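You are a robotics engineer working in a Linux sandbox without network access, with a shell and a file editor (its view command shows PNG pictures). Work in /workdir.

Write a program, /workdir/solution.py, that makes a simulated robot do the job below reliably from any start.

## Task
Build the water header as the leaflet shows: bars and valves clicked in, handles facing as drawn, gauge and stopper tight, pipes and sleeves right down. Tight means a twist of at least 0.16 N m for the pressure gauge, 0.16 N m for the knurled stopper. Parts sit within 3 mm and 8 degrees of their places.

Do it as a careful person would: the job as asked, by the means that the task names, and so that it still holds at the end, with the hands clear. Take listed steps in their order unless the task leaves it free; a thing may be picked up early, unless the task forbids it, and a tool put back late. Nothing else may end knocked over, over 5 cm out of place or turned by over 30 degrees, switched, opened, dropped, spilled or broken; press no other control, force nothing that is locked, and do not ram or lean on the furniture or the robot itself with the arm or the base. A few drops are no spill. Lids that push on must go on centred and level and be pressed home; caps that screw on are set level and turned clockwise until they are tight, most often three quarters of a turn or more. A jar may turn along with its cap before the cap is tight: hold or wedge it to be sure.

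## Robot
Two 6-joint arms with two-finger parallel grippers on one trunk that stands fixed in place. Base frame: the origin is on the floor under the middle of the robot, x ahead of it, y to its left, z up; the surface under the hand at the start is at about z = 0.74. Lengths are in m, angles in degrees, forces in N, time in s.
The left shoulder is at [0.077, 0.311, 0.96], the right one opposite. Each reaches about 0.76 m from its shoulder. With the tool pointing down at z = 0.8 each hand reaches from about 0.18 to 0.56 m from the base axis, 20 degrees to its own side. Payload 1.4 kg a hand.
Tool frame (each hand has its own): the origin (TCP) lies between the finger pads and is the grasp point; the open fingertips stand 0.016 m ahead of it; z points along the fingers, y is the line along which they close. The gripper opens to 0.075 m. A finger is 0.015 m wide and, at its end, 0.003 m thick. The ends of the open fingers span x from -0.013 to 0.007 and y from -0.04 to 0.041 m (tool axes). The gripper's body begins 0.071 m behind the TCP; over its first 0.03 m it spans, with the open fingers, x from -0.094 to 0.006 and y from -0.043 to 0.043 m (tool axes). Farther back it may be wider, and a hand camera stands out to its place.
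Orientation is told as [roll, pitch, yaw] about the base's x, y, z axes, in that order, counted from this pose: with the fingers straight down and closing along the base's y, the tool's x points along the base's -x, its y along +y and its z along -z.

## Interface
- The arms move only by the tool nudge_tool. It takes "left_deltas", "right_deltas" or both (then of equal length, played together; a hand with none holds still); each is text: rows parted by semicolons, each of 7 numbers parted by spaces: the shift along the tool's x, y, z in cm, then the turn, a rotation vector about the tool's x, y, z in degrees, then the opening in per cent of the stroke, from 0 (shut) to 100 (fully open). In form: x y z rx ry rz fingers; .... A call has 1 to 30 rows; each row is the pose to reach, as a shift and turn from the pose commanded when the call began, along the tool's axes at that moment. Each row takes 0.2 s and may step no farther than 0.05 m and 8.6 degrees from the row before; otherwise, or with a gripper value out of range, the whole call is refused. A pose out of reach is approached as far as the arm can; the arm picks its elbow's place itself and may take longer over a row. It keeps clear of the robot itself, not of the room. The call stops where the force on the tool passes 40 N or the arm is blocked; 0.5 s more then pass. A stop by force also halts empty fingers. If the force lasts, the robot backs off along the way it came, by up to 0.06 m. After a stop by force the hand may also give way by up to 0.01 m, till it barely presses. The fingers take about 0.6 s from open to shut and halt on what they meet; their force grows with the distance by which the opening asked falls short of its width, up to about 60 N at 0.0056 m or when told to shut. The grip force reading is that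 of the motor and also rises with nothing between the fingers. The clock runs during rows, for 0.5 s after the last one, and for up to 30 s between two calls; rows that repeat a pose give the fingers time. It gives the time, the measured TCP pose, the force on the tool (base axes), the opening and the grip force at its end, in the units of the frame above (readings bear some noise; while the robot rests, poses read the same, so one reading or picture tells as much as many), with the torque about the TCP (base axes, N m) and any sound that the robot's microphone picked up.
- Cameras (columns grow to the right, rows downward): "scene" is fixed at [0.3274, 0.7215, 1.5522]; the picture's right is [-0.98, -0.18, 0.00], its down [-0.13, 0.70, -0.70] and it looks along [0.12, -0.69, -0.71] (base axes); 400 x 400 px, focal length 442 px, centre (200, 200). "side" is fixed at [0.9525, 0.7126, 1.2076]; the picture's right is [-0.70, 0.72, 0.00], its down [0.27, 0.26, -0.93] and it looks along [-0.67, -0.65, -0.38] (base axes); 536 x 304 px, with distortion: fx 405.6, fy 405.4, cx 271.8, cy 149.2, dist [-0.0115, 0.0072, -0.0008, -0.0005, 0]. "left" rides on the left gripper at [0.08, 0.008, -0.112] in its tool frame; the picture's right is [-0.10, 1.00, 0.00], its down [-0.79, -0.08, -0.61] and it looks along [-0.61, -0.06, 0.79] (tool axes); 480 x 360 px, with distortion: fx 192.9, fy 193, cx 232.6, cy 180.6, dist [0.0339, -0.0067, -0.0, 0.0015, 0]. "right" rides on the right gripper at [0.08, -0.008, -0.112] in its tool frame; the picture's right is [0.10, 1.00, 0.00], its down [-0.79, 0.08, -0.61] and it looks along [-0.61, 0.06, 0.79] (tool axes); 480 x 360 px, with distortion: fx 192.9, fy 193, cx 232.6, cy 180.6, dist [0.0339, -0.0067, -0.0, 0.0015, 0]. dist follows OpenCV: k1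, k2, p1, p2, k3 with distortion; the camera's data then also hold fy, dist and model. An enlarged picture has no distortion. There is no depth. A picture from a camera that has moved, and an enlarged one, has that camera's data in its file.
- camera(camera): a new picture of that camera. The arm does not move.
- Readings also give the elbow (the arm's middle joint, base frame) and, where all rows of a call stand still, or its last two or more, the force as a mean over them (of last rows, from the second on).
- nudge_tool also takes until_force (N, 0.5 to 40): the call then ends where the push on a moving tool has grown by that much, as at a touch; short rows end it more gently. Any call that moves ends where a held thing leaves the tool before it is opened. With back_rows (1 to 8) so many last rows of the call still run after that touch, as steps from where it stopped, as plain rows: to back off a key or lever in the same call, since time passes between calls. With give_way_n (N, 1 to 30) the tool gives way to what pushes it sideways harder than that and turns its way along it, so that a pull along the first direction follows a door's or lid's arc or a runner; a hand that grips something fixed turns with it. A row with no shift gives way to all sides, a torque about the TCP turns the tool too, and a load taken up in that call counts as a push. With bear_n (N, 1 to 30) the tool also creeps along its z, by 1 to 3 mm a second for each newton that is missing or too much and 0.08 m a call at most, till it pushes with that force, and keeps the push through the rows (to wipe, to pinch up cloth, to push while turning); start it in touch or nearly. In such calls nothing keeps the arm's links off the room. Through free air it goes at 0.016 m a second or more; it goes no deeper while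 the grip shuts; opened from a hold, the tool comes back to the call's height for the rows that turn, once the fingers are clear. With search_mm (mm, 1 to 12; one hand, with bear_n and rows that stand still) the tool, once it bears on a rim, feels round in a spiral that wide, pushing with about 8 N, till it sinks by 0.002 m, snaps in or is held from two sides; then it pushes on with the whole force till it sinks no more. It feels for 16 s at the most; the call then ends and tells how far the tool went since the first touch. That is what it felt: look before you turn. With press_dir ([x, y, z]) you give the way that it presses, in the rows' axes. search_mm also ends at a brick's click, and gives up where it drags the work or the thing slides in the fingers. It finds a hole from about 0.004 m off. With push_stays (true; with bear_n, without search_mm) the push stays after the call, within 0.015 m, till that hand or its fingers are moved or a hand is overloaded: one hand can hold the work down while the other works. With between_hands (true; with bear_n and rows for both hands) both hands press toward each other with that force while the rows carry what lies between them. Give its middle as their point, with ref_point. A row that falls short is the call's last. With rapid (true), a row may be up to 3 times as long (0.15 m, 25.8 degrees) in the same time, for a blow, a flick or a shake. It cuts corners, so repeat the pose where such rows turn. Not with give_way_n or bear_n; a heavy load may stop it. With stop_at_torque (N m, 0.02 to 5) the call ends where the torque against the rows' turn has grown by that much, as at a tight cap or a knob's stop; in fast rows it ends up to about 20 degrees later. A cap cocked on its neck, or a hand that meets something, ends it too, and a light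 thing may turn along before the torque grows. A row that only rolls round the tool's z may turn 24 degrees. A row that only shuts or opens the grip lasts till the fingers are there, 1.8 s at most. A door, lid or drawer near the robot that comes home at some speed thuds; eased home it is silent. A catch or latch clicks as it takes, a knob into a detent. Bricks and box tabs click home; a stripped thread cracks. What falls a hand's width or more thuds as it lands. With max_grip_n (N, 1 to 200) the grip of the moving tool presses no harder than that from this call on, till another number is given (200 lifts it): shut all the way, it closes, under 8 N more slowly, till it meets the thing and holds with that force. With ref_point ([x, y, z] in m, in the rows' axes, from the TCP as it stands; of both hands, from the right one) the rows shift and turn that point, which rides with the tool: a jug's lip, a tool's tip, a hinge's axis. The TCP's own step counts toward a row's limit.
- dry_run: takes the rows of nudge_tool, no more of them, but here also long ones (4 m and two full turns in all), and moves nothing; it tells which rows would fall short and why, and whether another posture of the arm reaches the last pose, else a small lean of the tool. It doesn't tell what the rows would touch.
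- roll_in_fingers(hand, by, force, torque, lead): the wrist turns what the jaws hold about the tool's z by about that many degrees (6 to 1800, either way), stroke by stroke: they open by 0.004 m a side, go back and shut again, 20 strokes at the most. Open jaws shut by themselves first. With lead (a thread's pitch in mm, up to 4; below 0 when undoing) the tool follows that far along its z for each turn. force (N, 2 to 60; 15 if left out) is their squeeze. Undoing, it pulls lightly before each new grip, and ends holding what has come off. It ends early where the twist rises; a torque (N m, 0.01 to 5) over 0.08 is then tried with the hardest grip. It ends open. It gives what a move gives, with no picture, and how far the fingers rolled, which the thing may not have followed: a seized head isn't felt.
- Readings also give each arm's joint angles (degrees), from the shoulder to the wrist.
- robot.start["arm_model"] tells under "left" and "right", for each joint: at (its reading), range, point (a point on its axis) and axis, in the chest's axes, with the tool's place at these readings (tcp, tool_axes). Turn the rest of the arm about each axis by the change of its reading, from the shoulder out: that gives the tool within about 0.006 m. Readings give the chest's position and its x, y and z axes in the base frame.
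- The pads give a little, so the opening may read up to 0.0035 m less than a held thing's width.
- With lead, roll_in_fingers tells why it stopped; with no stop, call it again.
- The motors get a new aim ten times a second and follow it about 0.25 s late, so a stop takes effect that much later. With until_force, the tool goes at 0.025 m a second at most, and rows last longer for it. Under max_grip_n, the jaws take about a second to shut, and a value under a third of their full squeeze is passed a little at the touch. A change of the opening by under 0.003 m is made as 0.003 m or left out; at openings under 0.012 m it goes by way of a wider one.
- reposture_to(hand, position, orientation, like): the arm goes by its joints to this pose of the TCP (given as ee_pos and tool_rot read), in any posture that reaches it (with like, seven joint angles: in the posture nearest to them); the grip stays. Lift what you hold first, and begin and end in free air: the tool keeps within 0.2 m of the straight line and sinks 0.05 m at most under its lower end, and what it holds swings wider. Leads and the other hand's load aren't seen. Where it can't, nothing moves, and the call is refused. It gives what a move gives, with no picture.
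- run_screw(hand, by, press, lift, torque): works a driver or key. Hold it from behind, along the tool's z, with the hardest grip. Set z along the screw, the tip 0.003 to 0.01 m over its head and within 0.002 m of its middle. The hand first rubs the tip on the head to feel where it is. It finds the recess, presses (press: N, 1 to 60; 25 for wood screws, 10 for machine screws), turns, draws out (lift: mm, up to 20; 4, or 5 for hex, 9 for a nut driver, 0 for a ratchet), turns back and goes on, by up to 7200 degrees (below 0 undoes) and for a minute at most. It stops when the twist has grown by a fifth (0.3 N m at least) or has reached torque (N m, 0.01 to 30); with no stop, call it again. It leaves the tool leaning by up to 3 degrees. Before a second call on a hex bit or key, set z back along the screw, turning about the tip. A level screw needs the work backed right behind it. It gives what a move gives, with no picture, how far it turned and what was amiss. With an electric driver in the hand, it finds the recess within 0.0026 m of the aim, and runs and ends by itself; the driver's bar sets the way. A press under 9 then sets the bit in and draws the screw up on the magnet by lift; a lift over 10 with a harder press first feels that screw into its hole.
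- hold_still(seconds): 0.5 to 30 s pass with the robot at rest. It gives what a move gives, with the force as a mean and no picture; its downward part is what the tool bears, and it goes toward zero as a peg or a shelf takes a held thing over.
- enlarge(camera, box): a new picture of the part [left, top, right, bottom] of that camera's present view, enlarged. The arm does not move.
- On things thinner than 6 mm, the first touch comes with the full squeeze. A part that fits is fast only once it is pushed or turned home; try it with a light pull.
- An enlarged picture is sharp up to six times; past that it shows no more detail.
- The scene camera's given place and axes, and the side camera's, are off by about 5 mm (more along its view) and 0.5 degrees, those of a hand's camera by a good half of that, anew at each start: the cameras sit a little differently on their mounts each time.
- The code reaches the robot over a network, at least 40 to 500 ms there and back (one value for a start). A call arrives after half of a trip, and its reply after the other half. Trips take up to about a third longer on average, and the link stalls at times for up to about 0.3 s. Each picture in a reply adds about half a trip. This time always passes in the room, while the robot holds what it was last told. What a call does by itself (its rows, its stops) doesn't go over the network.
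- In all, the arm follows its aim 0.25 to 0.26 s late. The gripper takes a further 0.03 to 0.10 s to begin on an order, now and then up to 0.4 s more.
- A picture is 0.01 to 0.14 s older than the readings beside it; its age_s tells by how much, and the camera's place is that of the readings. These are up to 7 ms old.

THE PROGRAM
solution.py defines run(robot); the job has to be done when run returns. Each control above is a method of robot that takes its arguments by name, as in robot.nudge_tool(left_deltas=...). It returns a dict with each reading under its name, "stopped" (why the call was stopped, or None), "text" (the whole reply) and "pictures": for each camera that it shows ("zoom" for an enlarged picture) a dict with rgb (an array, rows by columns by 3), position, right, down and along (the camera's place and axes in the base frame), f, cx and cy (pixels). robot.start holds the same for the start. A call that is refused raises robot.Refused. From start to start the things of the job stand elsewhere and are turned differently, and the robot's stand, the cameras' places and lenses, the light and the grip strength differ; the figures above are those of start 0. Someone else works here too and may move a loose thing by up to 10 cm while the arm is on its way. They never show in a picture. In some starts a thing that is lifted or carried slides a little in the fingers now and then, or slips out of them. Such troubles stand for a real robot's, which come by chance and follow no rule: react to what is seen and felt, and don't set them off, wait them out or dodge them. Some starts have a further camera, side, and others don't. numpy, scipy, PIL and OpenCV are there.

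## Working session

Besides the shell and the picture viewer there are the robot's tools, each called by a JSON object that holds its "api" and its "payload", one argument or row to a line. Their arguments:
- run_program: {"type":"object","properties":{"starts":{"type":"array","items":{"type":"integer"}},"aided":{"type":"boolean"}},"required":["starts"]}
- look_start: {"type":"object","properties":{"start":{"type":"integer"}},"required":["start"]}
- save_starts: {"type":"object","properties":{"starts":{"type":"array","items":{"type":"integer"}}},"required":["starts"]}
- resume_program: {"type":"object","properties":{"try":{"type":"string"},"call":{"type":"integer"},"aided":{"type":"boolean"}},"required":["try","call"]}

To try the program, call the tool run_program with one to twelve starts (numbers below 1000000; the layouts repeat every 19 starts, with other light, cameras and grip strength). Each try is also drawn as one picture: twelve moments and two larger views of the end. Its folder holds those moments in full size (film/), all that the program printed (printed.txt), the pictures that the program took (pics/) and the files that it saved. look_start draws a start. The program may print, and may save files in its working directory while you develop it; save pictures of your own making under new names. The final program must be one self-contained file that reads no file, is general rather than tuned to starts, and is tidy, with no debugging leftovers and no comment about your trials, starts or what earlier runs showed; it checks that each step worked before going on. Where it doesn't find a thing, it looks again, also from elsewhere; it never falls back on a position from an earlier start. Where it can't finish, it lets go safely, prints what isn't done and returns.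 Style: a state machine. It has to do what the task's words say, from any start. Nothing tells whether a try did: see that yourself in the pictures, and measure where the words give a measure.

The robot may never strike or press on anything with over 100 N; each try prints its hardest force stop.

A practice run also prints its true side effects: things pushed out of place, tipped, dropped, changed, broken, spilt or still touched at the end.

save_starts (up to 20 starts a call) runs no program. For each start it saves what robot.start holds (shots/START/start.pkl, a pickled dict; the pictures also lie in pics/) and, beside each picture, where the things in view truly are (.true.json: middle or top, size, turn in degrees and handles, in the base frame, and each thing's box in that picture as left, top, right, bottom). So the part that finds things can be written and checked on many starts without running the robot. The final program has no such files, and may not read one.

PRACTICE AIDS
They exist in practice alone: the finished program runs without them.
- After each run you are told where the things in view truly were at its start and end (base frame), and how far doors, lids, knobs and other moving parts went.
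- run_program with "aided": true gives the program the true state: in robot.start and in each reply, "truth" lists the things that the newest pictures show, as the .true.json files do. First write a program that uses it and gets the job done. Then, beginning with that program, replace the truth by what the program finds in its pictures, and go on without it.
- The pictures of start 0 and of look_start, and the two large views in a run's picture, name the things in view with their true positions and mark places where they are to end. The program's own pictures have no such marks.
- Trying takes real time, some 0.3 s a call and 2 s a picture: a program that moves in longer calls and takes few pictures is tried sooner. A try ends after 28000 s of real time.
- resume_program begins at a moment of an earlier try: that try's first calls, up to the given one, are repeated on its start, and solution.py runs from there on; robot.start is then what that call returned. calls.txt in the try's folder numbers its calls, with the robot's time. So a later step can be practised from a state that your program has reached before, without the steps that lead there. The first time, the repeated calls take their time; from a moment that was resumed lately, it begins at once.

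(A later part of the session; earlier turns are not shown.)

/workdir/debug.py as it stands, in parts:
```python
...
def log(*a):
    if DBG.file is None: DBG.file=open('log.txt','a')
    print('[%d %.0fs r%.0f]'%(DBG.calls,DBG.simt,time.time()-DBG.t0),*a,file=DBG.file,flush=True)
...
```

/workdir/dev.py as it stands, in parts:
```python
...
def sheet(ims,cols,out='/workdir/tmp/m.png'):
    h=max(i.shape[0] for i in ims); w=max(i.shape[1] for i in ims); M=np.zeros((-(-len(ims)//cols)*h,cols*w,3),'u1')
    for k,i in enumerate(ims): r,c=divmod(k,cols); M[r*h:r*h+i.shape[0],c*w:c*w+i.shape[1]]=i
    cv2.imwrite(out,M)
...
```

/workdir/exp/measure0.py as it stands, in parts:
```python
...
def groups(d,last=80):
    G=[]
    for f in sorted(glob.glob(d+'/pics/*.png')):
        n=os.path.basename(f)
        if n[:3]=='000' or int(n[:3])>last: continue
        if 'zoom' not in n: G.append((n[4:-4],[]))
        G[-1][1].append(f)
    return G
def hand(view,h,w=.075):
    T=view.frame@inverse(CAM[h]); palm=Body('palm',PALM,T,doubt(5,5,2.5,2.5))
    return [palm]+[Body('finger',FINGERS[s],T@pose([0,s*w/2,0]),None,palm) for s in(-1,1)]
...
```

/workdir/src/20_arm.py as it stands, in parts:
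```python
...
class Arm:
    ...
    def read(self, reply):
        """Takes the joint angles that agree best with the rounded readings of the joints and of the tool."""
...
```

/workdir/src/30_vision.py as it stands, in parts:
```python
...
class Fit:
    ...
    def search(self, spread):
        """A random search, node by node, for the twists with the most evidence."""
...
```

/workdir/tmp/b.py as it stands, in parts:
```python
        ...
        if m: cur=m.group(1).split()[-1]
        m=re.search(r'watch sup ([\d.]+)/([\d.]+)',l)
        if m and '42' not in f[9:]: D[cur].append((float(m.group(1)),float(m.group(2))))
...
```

```bash
cd /workdir && for x in "046_start50 1150 1290" "046_start56 1190 1335"; do ./P $x 170 | grep "PICK\|watch\|swing\|SETB" | awk '/PICK/{print;next} /swing/{sw=1;next} {if(sw && $8+0>-3.5 || sw && $9+0>-3.5){print prev " => " $0} ; prev=$0; sw=0}' | sed 's/watch sup//g; s/rot [-0-9. ]*land/land/g' | cut -c1-170 | tail -14; done
```

```text
1150  0.52/0.93 xy -0.9 0.2 depth -0.3 rot -1.0 1.6 -0.0  => 1154  0.51/0.89 xy 1.2 -0.2 depth -12.0 land 1.00 0.00
1168  0.51/0.91 xy 0.3 -0.0 depth -10.8 land 0.08 -0.11 => 1171  0.48/0.92 xy -0.5 -0.1 depth -0.4 rot -0.1 1.6 -0.0 
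1190  0.67/0.89 xy 0.4 0.0 depth -6.6 land 0.23 -0.05 => 1193  0.64/0.85 xy 0.5 -0.2 depth -0.5 rot -0.5 0.1 0.0 
1193  0.64/0.85 xy 0.5 -0.2 depth -0.5 rot -0.5 0.1 0.0  => 1199  0.71/0.88 xy 0.2 0.5 depth -12.4 land -0.03 0.35
1202  0.73/0.88 xy 0.4 0.1 depth -12.5 land 0.23 -0.00 => 1205  0.62/0.87 xy 0.8 0.0 depth -0.4 rot -0.4 0.5 0.0 
1205  0.62/0.87 xy 0.8 0.0 depth -0.4 rot -0.4 0.5 0.0  => 1211  0.68/0.88 xy -0.0 0.4 depth -11.5 land -0.26 0.18
1214  0.70/0.88 xy 0.1 0.3 depth -11.8 land -0.08 0.06 => 1217  0.60/0.87 xy 0.1 0.2 depth -1.1 rot 1.1 1.4 -0.0 
1245  0.55/0.90 xy 0.1 0.1 depth -11.5 land -0.01 -0.07 => 1248  0.53/0.88 xy 0.1 -0.1 depth -0.6 rot 0.5 -0.3 0.0 
1248  0.53/0.88 xy 0.1 -0.1 depth -0.6 rot 0.5 -0.3 0.0  => 1252  0.49/0.88 xy 0.4 -0.0 depth -19.6 land 0.30 -0.25
1270  0.50/0.90 xy 0.2 0.2 depth -20.3 land 0.06 -0.04 => 1273  0.56/0.89 xy 0.9 0.4 depth -0.8 rot 1.7 -2.1 0.0 
1273  0.56/0.89 xy 0.9 0.4 depth -0.8 rot 1.7 -2.1 0.0  => 1279  0.56/0.92 xy 1.1 1.0 depth -7.5 land 0.75 1.11
1285  0.60/0.91 xy 0.1 0.1 depth -6.5 land -0.05 -0.02 => 1288  0.52/0.91 xy 0.7 0.2 depth -0.8 rot 1.9 -1.5 0.0 
1203  0.59/0.89 xy -0.1 0.2 depth -0.4 rot -2.6 -1.5 0.0  => 1207  0.65/0.90 xy 0.3 0.2 depth -12.0 land 0.26 0.11
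1211  0.66/0.90 xy 0.1 0.1 depth -11.3 land 0.07 0.02 => 1214  0.60/0.84 xy 0.2 0.5 depth -0.6 rot -2.0 -2.5 0.0 
1222  0.51/0.93 xy -3.6 0.3 depth -4.3 land -3.54 0.96 => 1227  0.50/0.93 xy 0.9 0.9 depth -17.8 land 1.05 0.54
1230  0.50/0.92 xy -0.1 0.2 depth -16.4 land -0.14 0.06 => 1233  0.61/0.93 xy 0.2 0.5 depth -0.4 rot -1.1 -0.7 -0.0 
1233  0.61/0.93 xy 0.2 0.5 depth -0.4 rot -1.1 -0.7 -0.0  => 1239  0.50/0.93 xy 0.4 -0.8 depth -17.2 land 0.18 -0.98
1247  0.52/0.92 xy -0.1 0.1 depth -17.8 land -0.14 -0.02 => 1250  0.56/0.90 xy -1.6 -1.3 depth 0.7 rot -1.2 -0.8 -0.0 
1250  0.56/0.90 xy -1.6 -1.3 depth 0.7 rot -1.2 -0.8 -0.0  => 1256  0.62/0.93 xy 0.2 0.7 depth -10.3 land 0.33 0.57
1265  0.60/0.92 xy -0.1 0.1 depth -9.6 land -0.13 0.02 => 1268  0.59/0.89 xy 0.3 0.5 depth -0.6 rot -0.2 -1.1 0.0 
1284  0.70/0.89 xy 0.1 0.3 depth -7.0 land 0.12 0.14 => 1287  0.69/0.87 xy 0.1 0.4 depth -0.5 rot -0.5 -1.1 -0.0 
1287  0.69/0.87 xy 0.1 0.4 depth -0.5 rot -0.5 -1.1 -0.0  => 1293  0.73/0.87 xy 1.2 -0.3 depth -5.3 land 1.07 -0.63
1297  0.74/0.87 xy -0.0 0.2 depth -4.7 land -0.02 0.11 => 1300  0.66/0.86 xy 0.6 1.3 depth -0.7 rot 1.1 -1.0 0.0 
1300  0.66/0.86 xy 0.6 1.3 depth -0.7 rot 1.1 -1.0 0.0  => 1306  0.74/0.86 xy 1.2 2.8 depth -6.9 land 1.73 2.43
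1306  0.74/0.86 xy 1.2 2.8 depth -6.9 land 1.73 2.43 => 1312  0.78/0.90 xy 0.4 0.1 depth -12.6 land 0.40 -0.17
1329  0.78/0.89 xy -0.0 0.3 depth -12.8 land 0.04 0.18 => 1332  0.70/0.85 xy -0.1 0.3 depth -0.4 rot -0.2 -0.1 0.0 
```

```bash
cd /workdir && cat > tmp/a.py <<'E'
import glob,re,numpy as np
rows=[]
for f in sorted(glob.glob('runs/04[3456]*/log.txt')):
    cur=None; out=[]; prev=None; sw=False
    for l in open(f):
        m=re.search(r'PICK (\w+ ?\w*)\(.*?\) (\w+).*-> at \[ *([-\d.]+) +([-\d.]+).*az ([-\d]+) tilt (\d+) (\w+)',l)
        if m:
            cur=m.group(1); hand=m.group(2); prev=None
            if cur=='sleeve' and m.group(7)=='seat': out.append('| %s%s '%(hand[0],m.group(6)))
        if cur!='sleeve': continue
        if ' swing ' in l: sw=True
        m=re.search(r'watch sup ([\d.]+)/([\d.]+) xy ([-\d.]+) ([-\d.]+) depth ([-\d.]+) rot ([-\d.]+) ([-\d.]+) [-\d.]+ ?(?:land ([-\d.]+) ([-\d.]+))?',l)
        if m:
            v=[float(x) if x else np.nan for x in m.groups()]
            if sw and prev and v[4]>-2 and prev[4]<-2:
                ok=v[4]>3; out.append('+' if ok else '-'); rows.append((ok,hand=='left',prev[7],prev[8],prev[4],prev[5],prev[6],v[2],v[3],v[4]))
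            prev=v; sw=False
    print(f[5:16],''.join(out))
R=np.array(rows,float); np.set_printoptions(precision=2,suppress=True)
print(len(R),R[:,0].mean())
for h in(0,1):
    r=R[R[:,1]==h]; bad=r[r[:,0]==0]; print('hand',h,len(r),r[:,0].mean(),'fail xy mean',bad[:,7:9].mean(0),'sd',bad[:,7:9].std(0),'median',np.median(bad[:,7:9]-bad[:,2:4],0))
for lo,hi in((-30,-14),(-14,-10),(-10,-7),(-7,-2)):
    r=R[(R[:,4]>lo)&(R[:,4]<=hi)]; print(lo,hi,len(r),r[:,0].mean())
e=np.hypot(R[:,2],R[:,3])
for lo,hi in((0,.1),(.1,.2),(.2,.3),(.3,9)):
    r=R[(e>=lo)&(e<hi)]; print('land',lo,hi,len(r),r[:,0].mean())
e=np.hypot(R[:,5],R[:,6])
for lo,hi in((0,1),(1,2),(2,3),(3,9)):
    r=R[(e>=lo)&(e<hi)]; print('tilt',lo,hi,len(r),r[:,0].mean())
bad=R[R[:,0]==0]; print(np.sort(np.hypot(bad[:,7],bad[:,8])).round(1))
E
python tmp/a.py
```

```text
043_start40 | r48 +| r43 +| r34 +| r28 +| r23 +
043_start41 | r50 --+| r44 --+| l30 +| r29 +| r25 +
043_start43 | r55 +| l39 +| r40 +| r30 +| r60 
043_start93 | l35 +| l38 +| l35 +| l46 +| r41 +
044_start39 | l30 --+| r45 ----+| l40 +| r30 +
044_start46 | l40 +| l45 +| r55 -+| r50 +| r45 +
044_start52 | r40 +| r35 +| r25 -+| r20 +| r75 | l60 
044_start62 | l35 +| l40 +| r40 ------+| r30 +| r60 +
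045_start44 | r55 +| r44 +| l30 +| r35 +| r25 +
045_start49 
045_start53 | r50 +| l35 +| l46 +| l20 +| l20 +
045_start58 | l40 +| r45 +| r40 +| l26 +| r65 -+
046_start42 
046_start45 | l35 +| l50 +| l25 +| r35 +| r55 +
046_start48 | r40 +| r34 --+| r25 +| r20 +| r15 +
046_start50 | r50 -+| r45 ---------| l50 +| l30 +| r35 +| l20 +
046_start51 | l44 ---+| l40 +| r40 +| l35 +| r25 +
046_start54 | l30 | l30 | l29 +| l50 +| l40 +| l30 +| r55 +
046_start56 | l40 +| r45 ---------| l35 +| r40 +| r30 -+| l20 +
046_start57 | r50 +| r39 +| r35 +| r25 +| r20 +
131 0.6641221374045801
hand 0 91 0.5714285714285714 fail xy mean [0.   0.15] sd [0.57 0.61] median [-0.01  0.18]
hand 1 40 0.875 fail xy mean [ 0.46 -0.24] sd [0.84 0.26] median [ 0.23 -0.18]
-30 -14 34 0.6470588235294118
-14 -10 38 0.631578947368421
-10 -7 41 0.7073170731707317
-7 -2 18 0.6666666666666666
land 0 0.1 25 0.68
land 0.1 0.2 62 0.6935483870967742
land 0.2 0.3 42 0.6428571428571429
land 0.3 9 2 0.0
tilt 0 1 13 0.5384615384615384
tilt 1 2 54 0.6851851851851852
tilt 2 3 44 0.7045454545454546
tilt 3 9 20 0.6
[0.  0.1 0.1 0.1 0.1 0.1 0.1 0.1 0.2 0.2 0.2 0.2 0.2 0.2 0.2 0.2 0.3 0.3
 0.3 0.3 0.4 0.4 0.5 0.5 0.5 0.5 0.5 0.6 0.7 0.8 0.8 0.8 0.9 0.9 0.9 1.
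 1.  1.  1.4 1.4 1.7 2.1 2.1 2.6]
```

```bash
cd /workdir && grep -h "PICK sleeve" runs/046_start50/log.txt runs/046_start56/log.txt | sed -n '2,3p;8,9p' | cut -c1-200; cat > tmp/a.py <<'E'
exec(open('/workdir/dev.py').read())
ims=[]
for run,n in(('046_start50',1248),('046_start50',1217),('046_start56',1332),('046_start56',1287)):
    for i in(0,1):
        im=cv2.imread('runs/%s/fit/%04d_%d.jpg'%(run,n,i)); ims.append(cv2.resize(im[70:290,130:350],None,fx=1.6,fy=1.6,interpolation=cv2.INTER_CUBIC))
sheet(ims,4)
E
python tmp/a.py
```

```text
[1087 1825s r2176] PICK sleeve(430 -377 763 t1) right cost 2.9 w19 at [ 421.9 -374.8  773.8] az -15 tilt 44 -> at [546.   37.  947.5] az 30 tilt 45 seat risk 2.1
[1337 2105s r2523] PICK sleeve(429 -277 764 t0) left cost 2.9 w19 at [ 424.9 -269.1  773.1] az -60 tilt 50 -> at [547.1  45.3 946.9] az -30 tilt 50 seat risk 2.1
[1150 1623s r2022] PICK sleeve(432 -262 764 t1) right cost 2.7 w19 at [ 423.6 -262.5  773.8] az 0 tilt 44 -> at [545.4  41.  947.2] az 32 tilt 45 seat risk 2.1
[1382 1849s r2321] PICK sleeve(431 -163 764 t0) left cost 2.0 w19 at [ 426.4 -157.7  775.1] az -45 tilt 35 -> at [547.2  48.2 948.5] az -28 tilt 35 seat risk 1.6
```

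View /workdir/tmp/m.png

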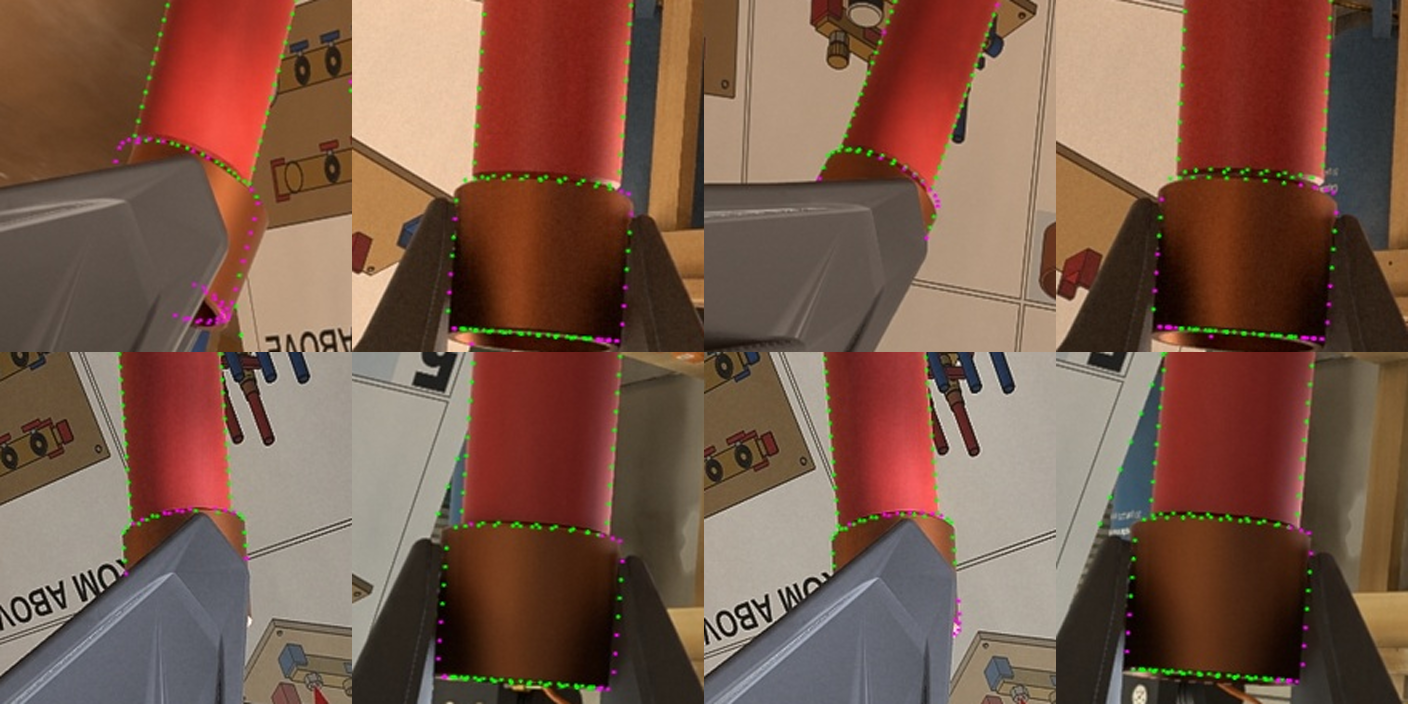

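```bash
cd /workdir && grep -h "heard" runs/04[3456]*/log.txt | sed 's/.*heard: //; s/ \/.*//' | sort | uniq -c; cat > tmp/a.py <<'E'
import glob,re
for f in sorted(glob.glob('runs/04[56]*/log.txt')):
    out=[]
    for l in open(f):
        m=re.search(r'PICK (gauge|stopper)\(.*?\) (\w+)',l)
        if m: out.append('\n   %s %s'%(m.group(1)[:2],m.group(2)[0])); first=True; pg=None
        m=re.search(r'stroke (\d+) deg grip (\d+) twist ([-\d.]+)',l)
        if m:
            if m.group(2)=='0': continue
            if first: out.append('(%s)'%m.group(1)); first=False
            out.append('%s%d'%('' if m.group(2)==pg else 'g'+m.group(2)+':',round(100*float(m.group(3))))); pg=m.group(2)
        m=re.search(r'examine (\w+) (gauge|stopper).*depth ([-\d.]+)',l)
        if m: out.append('=> '+m.group(3))
    print(f[5:16],' '.join(out))
E
python tmp/a.py
```

```text
      2 pop
    139 snap
045_start44 
   st r 
   st r 
   st r (120) g13:14 15 11 12 14 14 8 15 17 19 22 g17:27 g22:29 g28:27 g37:35 g42:36 g43:41 35 37 => 11.0 
   ga r (198) g8:14 g9:9 g8:13 13 12 15 g10:23 g13:22 g16:26 g20:33 g21:40 => 10.7
045_start49 
   st r 
   st r 
   st r 
   st l (114) g13:13 12 16 10 13 11 15 13 32 29 g16:27 g20:29 g24:30 g29:36 g31:32 g35:45 => 10.1 
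   ga r (210) g8:11 10 11 14 27 g10:33 g11:37 => 10.7
045_start53 
   st r (108) g13:13 12 14 11 15 10 17 9 13 18 14 29 g16:27 g21:32 g24:56 42 => 10.2 
   ga r (204) g8:13 12 12 13 24 g11:32 g13:30 g15:42 42 => 10.3
045_start58 
   st r (126) g13:11 14 15 12 9 8 9 12 14 13 14 17 17 16 15 24 g17:27 g21:29 g25:34 g28:43 => 9.8 
   ga r (204) g8:9 15 10 9 19 g10:18 g13:20 g17:27 g21:33 g23:41 => 10.4
046_start42 
   st r (102) g13:15 10 9 11 12 14 12 13 11 24 g17:20 g22:41 33 g26:54 => 10.1 
   ga r (180) g8:7 11 13 15 9 14 15 6 11 11 13 9 10 14 10 14 12 8 16 13 12 10 => 9.8 
   ga r (210) g8:24 g10:44 44 => 10.1
046_start45 
   st r (126) g13:11 8 10 9 12 13 9 8 17 21 g17:27 g21:32 g24:46 32 g27:50 => 10.0 
   ga r (210) g8:11 14 10 14 16 20 g10:19 g13:26 g17:37 g18:37 => 10.3
046_start48 
   st r (138) g13:13 10 11 10 11 7 10 15 17 g15:25 g20:42 37 => 9.9 
   ga r (192) g8:9 8 12 11 17 g9:28 g11:28 g14:38 32 g16:41 => 9.8
046_start50 
   st r (126) g13:13 13 10 12 14 10 9 13 24 g17:24 g23:36 g24:29 g29:40 => 9.9 
   ga r (204) g8:6 11 9 9 30 18 g11:19 g14:27 g16:28 g19:30 g21:38 34 => 10.7
046_start51 
   st r (120) g13:13 10 13 11 11 13 12 11 21 g17:30 g20:34 g22:33 => 10.1 
   ga r (204) g8:10 12 14 14 30 28 g9:27 g11:29 g13:40 40 => 10.1
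046_start54 
   st r (90) g13:17 12 15 17 12 15 12 11 13 15 18 29 g17:35 g19:28 g25:32 g31:45 45 => 10.1 
   ga r (168) g8:10 7 10 9 11 11 16 g9:13 g8:17 g10:13 g8:9 15 10 13 12 10 12 8 10 12 17 g10:12 g8:17 => 9.5 
   ga l (192) g8:23 g10:34 g11:30 => 9.8
046_start56 
   st r (132) g13:12 14 12 11 10 15 7 20 g16:32 g19:40 g20:37 => 9.7 
   ga r (204) g8:6 13 10 10 22 g11:22 g14:32 g16:40 => 10.8
046_start57 
   st r (114) g13:9 11 14 14 15 12 15 12 35 27 g17:30 g22:39 g23:48 => 9.7 
   ga r 
   ga r 
   ga r 
   ga r 
   ga r 
   ga r
```

```bash
cd /workdir && grep -n "PICK red pipe" runs/046_start51/log.txt | cut -c1-60; ./P 046_start51 800 1010 150 | awk '/PICK red pipe/{c++} c>=1' | grep "PICK\|right_up\|examine\|shove\|FASTEN" | cut -c1-150 | head -50; grep review runs/046_start51/log.txt | cut -c1-400
```

```text
358:[891 1429s r1724] PICK red pipe(554 285 796 t0) left cos
390:[950 1489s r1803] PICK red pipe(556 97 898 t2) left cost
415:[996 1537s r1867] PICK red pipe(556 97 898 t2) left cost
440:[1038 1578s r1920] PICK red pipe(546 334 796 t0) left co
891 PICK red pipe(554 285 796 t0) left cost 0.9 w16 at [551.2 283.5 793.8] az 30 tilt 30 -> at [553.1 98. 896.7] az -16 tilt 29 seat risk 0.6
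923 FASTEN
924 shove 8 stop None
927 shove 14 stop None
931 right_up False [2.13 1.96]
935 right_up False [2.07 1.54]
939 right_up False [1.9 2.91]
943 right_up False [2. 3.3]
950 examine True red pipe sup 0.81 seen 435 xy -0.1 -0.1 depth 20.0 rot -0.1 -0.7 -0.0 filled True over [1.27 2.58]
950 PICK red pipe(556 97 898 t2) left cost 0.3 w16 at [552.7 97.9 896.2] az -16 tilt 30 -> at [553.3 98. 896.2] az -17 tilt 29 seat risk 0.0
969 FASTEN
970 shove 8 stop None
973 shove 14 stop None
977 right_up False [2.45 2.29]
981 right_up False [1.76 2.02]
985 right_up False [2.14 2.34]
989 right_up False [2.33 3.64]
996 examine True red pipe sup 0.82 seen 433 xy -0.3 0.1 depth 19.8 rot -0.2 -1.0 0.0 filled True over [1.14 2.37]
996 PICK red pipe(556 97 898 t2) left cost 0.3 w16 at [552.6 97.7 896.5] az -15 tilt 30 -> at [553.5 97.6 896.5] az -17 tilt 29 seat risk 0.0
[1496 2078s r2555]   review t bar:18.7/0.0/0.67 d bar:18.4/0.0/0.72 opper:10.4/0.0/0.48 gauge:9.8/0.0/0.69 valve:12.4/0.0/0.59 valve:12.8/0.0/0.60 valve:12.7/0.0/0.53 valve:12.7/0.0/0.67 valve:13.0/0.0/0.71  pipe:19.9/3.2/0.88  pipe:19.7/0.3/0.94  pipe:20.0/0.5/0.85  pipe:20.3/0.8/0.87  pipe:20.0/0.7/0.89 leeve:80.3/0.0/0.67 leeve:80.6/0.0/0.59 leeve:80.1/0.0/0.65 leeve:79.8/0.0/0.66 leeve:80.0/0.
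```

```bash
cd /workdir && ./TR 046_start51 924 948 | cut -c1-140; ./P 046_start51 915 950 150 | grep watch; grep -h "examine.*pipe" runs/04[456]*/log.txt | sed 's/.*over \[//; s/\]//' | awk '{printf "%.1f ", sqrt($1*$1+$2*$2)}'; grep -h "examine True.*valve" runs/04[56]*/log.txt | sed 's/.*rot //' | awk '{printf "%.1f ", sqrt($1*$1+$2*$2)}'; ./P 046_start51 380 900 150 | grep "examine.*red valve"
```

```text
924 l shove pk                               |mv -0.12 -0.33  3.35 -3.46 -0.01 -0.08 |lag    . -0.5  0.6 -0.6 -0.3    . left joints allow a 
927 l shove pk                               |mv  0.05  0.61 -1.22  1.08  0.09     . |lag    . -0.2 -0.1 -0.1    .    . left joints allow a 
930 l tap   pk    . -0.2 -0.1  2.4  3.8 -1.8 |mv  0.04  0.02 -0.07  0.05  0.28 -0.08 |lag    . -0.2    .  0.2  1.0 -0.2 left joints allow a 
931 l tap   pk    . -0.2 -0.1  2.7  3.6    . |mv -0.03  0.01 -0.03  0.05  0.12  0.08 |lag  0.1 -0.2 -0.1  0.2  0.9 -0.1 left joints allow a 
934 l tap   pk    . -0.2 -0.1  2.9  4.2    . |mv  0.01 -0.01 -0.01 -0.01  0.20     . |lag    . -0.2 -0.1  0.3  1.0    . left joints allow a 
935 l tap   pk    . -0.2 -0.1  3.1  4.1    . |mv  0.04  0.06 -0.12  0.11  0.21  0.01 |lag    . -0.2    .  0.2  0.8    . left joints allow a 
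938 l tap   pk    . -0.2 -0.1  3.0  4.6    . |mv  0.17 -0.01 -0.06  0.20  0.37 -0.03 |lag -0.1 -0.2 -0.1    .  0.8    . left joints allow a 
939 l tap   pk    . -0.2 -0.1  2.8  4.6    . |mv  0.11 -0.05  0.09 -0.09  0.34  0.01 |lag -0.1 -0.1 -0.2  0.2  0.8    . left joints allow a 
942 l tap   pk    . -0.2 -0.1  2.9  4.7 -2.1 |mv  0.12  0.06 -0.08  0.08  0.28 -0.14 |lag -0.1 -0.2    .  0.1  0.9 -0.1 left joints allow a 
943 l tap   pk    . -0.2 -0.1  2.8  4.8 -2.3 |mv  0.15 -0.01  0.01  0.01  0.51 -0.17 |lag -0.1 -0.2 -0.1  0.1  0.8 -0.1 left joints allow a 
946 l relax pk                               |mv  0.12 -0.02 -0.01  0.02 -0.10  0.01 |lag -0.1 -0.2 -0.1 -0.1  0.1    . left joints allow a 
948 l follo pk                               |mv  0.03  2.08 -19.76 17.47 -0.01  0.07 |lag    .  1.7 -1.8  1.4    .    . left joints allow a
915 watch sup 0.77/0.64 xy 0.6 -7.2 depth -15.2 rot -1.1 -2.1 -0.0 land -0.61 -5.87
920 watch sup 0.80/0.66 xy 1.0 -0.9 depth -14.5 rot -0.9 -1.8 0.0 land -0.35 0.39
923 watch sup 0.79/0.61 xy -0.3 0.4 depth 8.0 rot 0.1 0.7 -0.0 
926 watch sup 0.73/0.53 xy -0.1 0.2 depth 19.7 rot -0.1 -0.4 0.0 
929 watch sup 0.72/0.54 xy -0.1 0.3 depth 19.9 rot -0.1 -0.3 -0.0 
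933 watch sup 0.72/0.53 xy -0.3 -0.3 depth 19.7 rot -0.6 -0.2 -0.0 
937 watch sup 0.72/0.52 xy -0.3 -0.4 depth 19.5 rot -0.9 0.0 0.0 
941 watch sup 0.73/0.53 xy -0.3 -0.4 depth 19.4 rot -1.5 1.1 0.0 
945 watch sup 0.74/0.55 xy -0.2 -0.4 depth 19.2 rot -2.2 1.7 -0.0 
0.5 1.4 0.3 0.8 0.5 0.8 0.5 0.4 0.8 2.3 0.8 3.2 2.7 2.6 0.9 0.1 0.3 0.7 0.7 0.5 0.9 0.7 1.1 0.3 0.4 1.5 0.7 0.6 0.7 0.6 0.6 0.8 0.9 0.6 0.8 0.3 0.3 1.7 0.6 0.9 0.8 4.0 2.3 3.9 2.6 0.3 1.2 0.9 0.5 0.3 0.5 0.9 0.6 0.6 0.6 0.7 0.5 0.7 0.7 0.3 2.9 2.6 1.8 0.3 0.6 0.6 0.4 3.0 1.2 1.1 0.6 0.1 0.2 0.8 1.0 0.5 0.5 0.6 0.6 0.9 0.4 0.5 0.7 0.4 1.1 0.6 0.6 0.3 0.8 2.0 0.4 0.3 0.4 0.5 0.5 0.2 0.7 0.5 0.3 0.7 0.4 0.5 0.3 0.5 0.1 0.2 0.5 0.8 1.0 0.1 0.2 0.7 0.3 0.4 0.3 0.6 0.2 0.5 0.6 0.7 1.4 3.8 1.8 0.6 0.3 0.5 0.7 3.5 1.2 0.5 0.5 0.8 0.5 0.2 0.9 0.2 0.5 0.5 0.6 0.9 0.7 1.0 1.5 642 examine True red valve sup 0.53 seen 396 xy -0.2 -0.1 depth 8.3 rot -1.0 3.7 -0.2 filled False over [0. 0.]
673 examine True red valve sup 0.64 seen 365 xy -0.2 0.4 depth 12.1 rot -1.4 1.1 1.1 filled True over [0. 0.]
756 examine True red valve sup 0.68 seen 367 xy -0.3 0.2 depth 12.8 rot -0.3 0.5 0.3 filled True over [0. 0.]
```

```bash
cd /workdir && ./P 046_start51 85 125 190 | grep -v "lane\|close_in\|parts" | tail -8;  ./P 046_start45 185 300 190 | grep -v "lane\|close_in" | sed -e 's/sleeve([^)]*)[0-9]* //g; s/\(red\|blue\) \(pipe\|valve\)([^)]*)[0-9]* //g' | cut -c1-160;  f=runs/046_start45/fit; ./M 4 0.7 $f/0193_0.jpg $f/0194_0.jpg $f/0255_0.jpg $f/0256_0.jpg
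```

```text
99 PICK hot bar(438 440 770 t90) left cost 9.2 w24 at [412. 439.2 774.3] az -4 tilt 50 -> at [297.2 168.8 786.1] az -120 tilt 40 bench risk 1.9
105 track hot bar sup 0.47 seen 629 [-0. -0.1 -0.1] mm [-0.1 -0.4 0.2] deg
108 track hot bar sup 0.52 seen 456 [-0.1 0.2 0.7] mm [0. -1.2 -0.2] deg
109 approach off [0.3 0.2 -0.4] mm [-0.2 1.2 0.5] deg part moved [0.3 0.5 -2. ] mm [0.5 5.7 -0.4] deg
111 clasp width 23.8 want 24.1
113 track hot bar sup 0.59 seen 864 in hand [-2.8 -0.2 -2.2] mm [0.3 -7.6 0.2] deg
113 *** SETBACK the hot bar has slid too far in the fingers
121 SURVEY
187 examine True hot bar sup 0.70 seen 1594 xy -0.0 0.2 depth 18.4 rot -0.0 0.2 -0.2 filled True over [0. 0.]
187 PICK cold bar(378 360 757 t112) left cost 12.7 w28 at [379.9 360.1 772.8] az 26 tilt 24 -> at [257.5 -147.1 768. ] az -90 tilt 10 bench risk 1.0
194 track cold bar sup 0.09 seen 568 [0. 0. 0.] mm [0. 0. 0.] deg
194 *** SETBACK the cold bar doesn't show where it should
194 SURVEY
234 parts gauge(523 -217 767 t0)58 blue valve(444 -2
234 PICK cold bar(324 416 758 t91) left cost 10.1 w24 at [343.7 442.8 767.3] az 174 tilt 22 -> at [348. 255. 784.8] az -0 tilt 50 bench risk 0.8
239 track cold bar sup 0.71 seen 858 [-0. -0.2 -0.1] mm [-0. -0.7 0. ] deg
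241 track cold bar sup 0.76 seen 715 [-0.2 0.2 -0.1] mm [-0.2 -0.5 0.1] deg
242 approach off [-0.1 1. -0.1] mm [0.9 1.4 -1.1] deg part moved [1.2 0.5 -2.7] mm [-1.2 -0.6 0.2] deg
244 clasp width 24.2 want 24.1
246 track cold bar sup 0.83 seen 731 in hand [-0.5 -0.2 0.6] mm [0.9 -3. -0.2] deg
249 track cold bar sup 0.79 seen 739 in hand [-0.9 -0.1 1.4] mm [1.2 -4.7 0.1] deg
256 track cold bar sup 0.14 seen 1052 [0. 0. 0.] mm [0. 0. 0.] deg
256 *** SETBACK the cold bar doesn't show where it should
256 SURVEY
299 parts cold bar(329 229 762 t1)30 gauge(523 -217 
299 PICK cold bar(329 229 762 t1) left cost 1.8 w24 at [329.9 257.5 788.7] az -135 tilt 20 -> at [461. 14.7 809.6] az 45 tilt 20 seat risk 0.3
```

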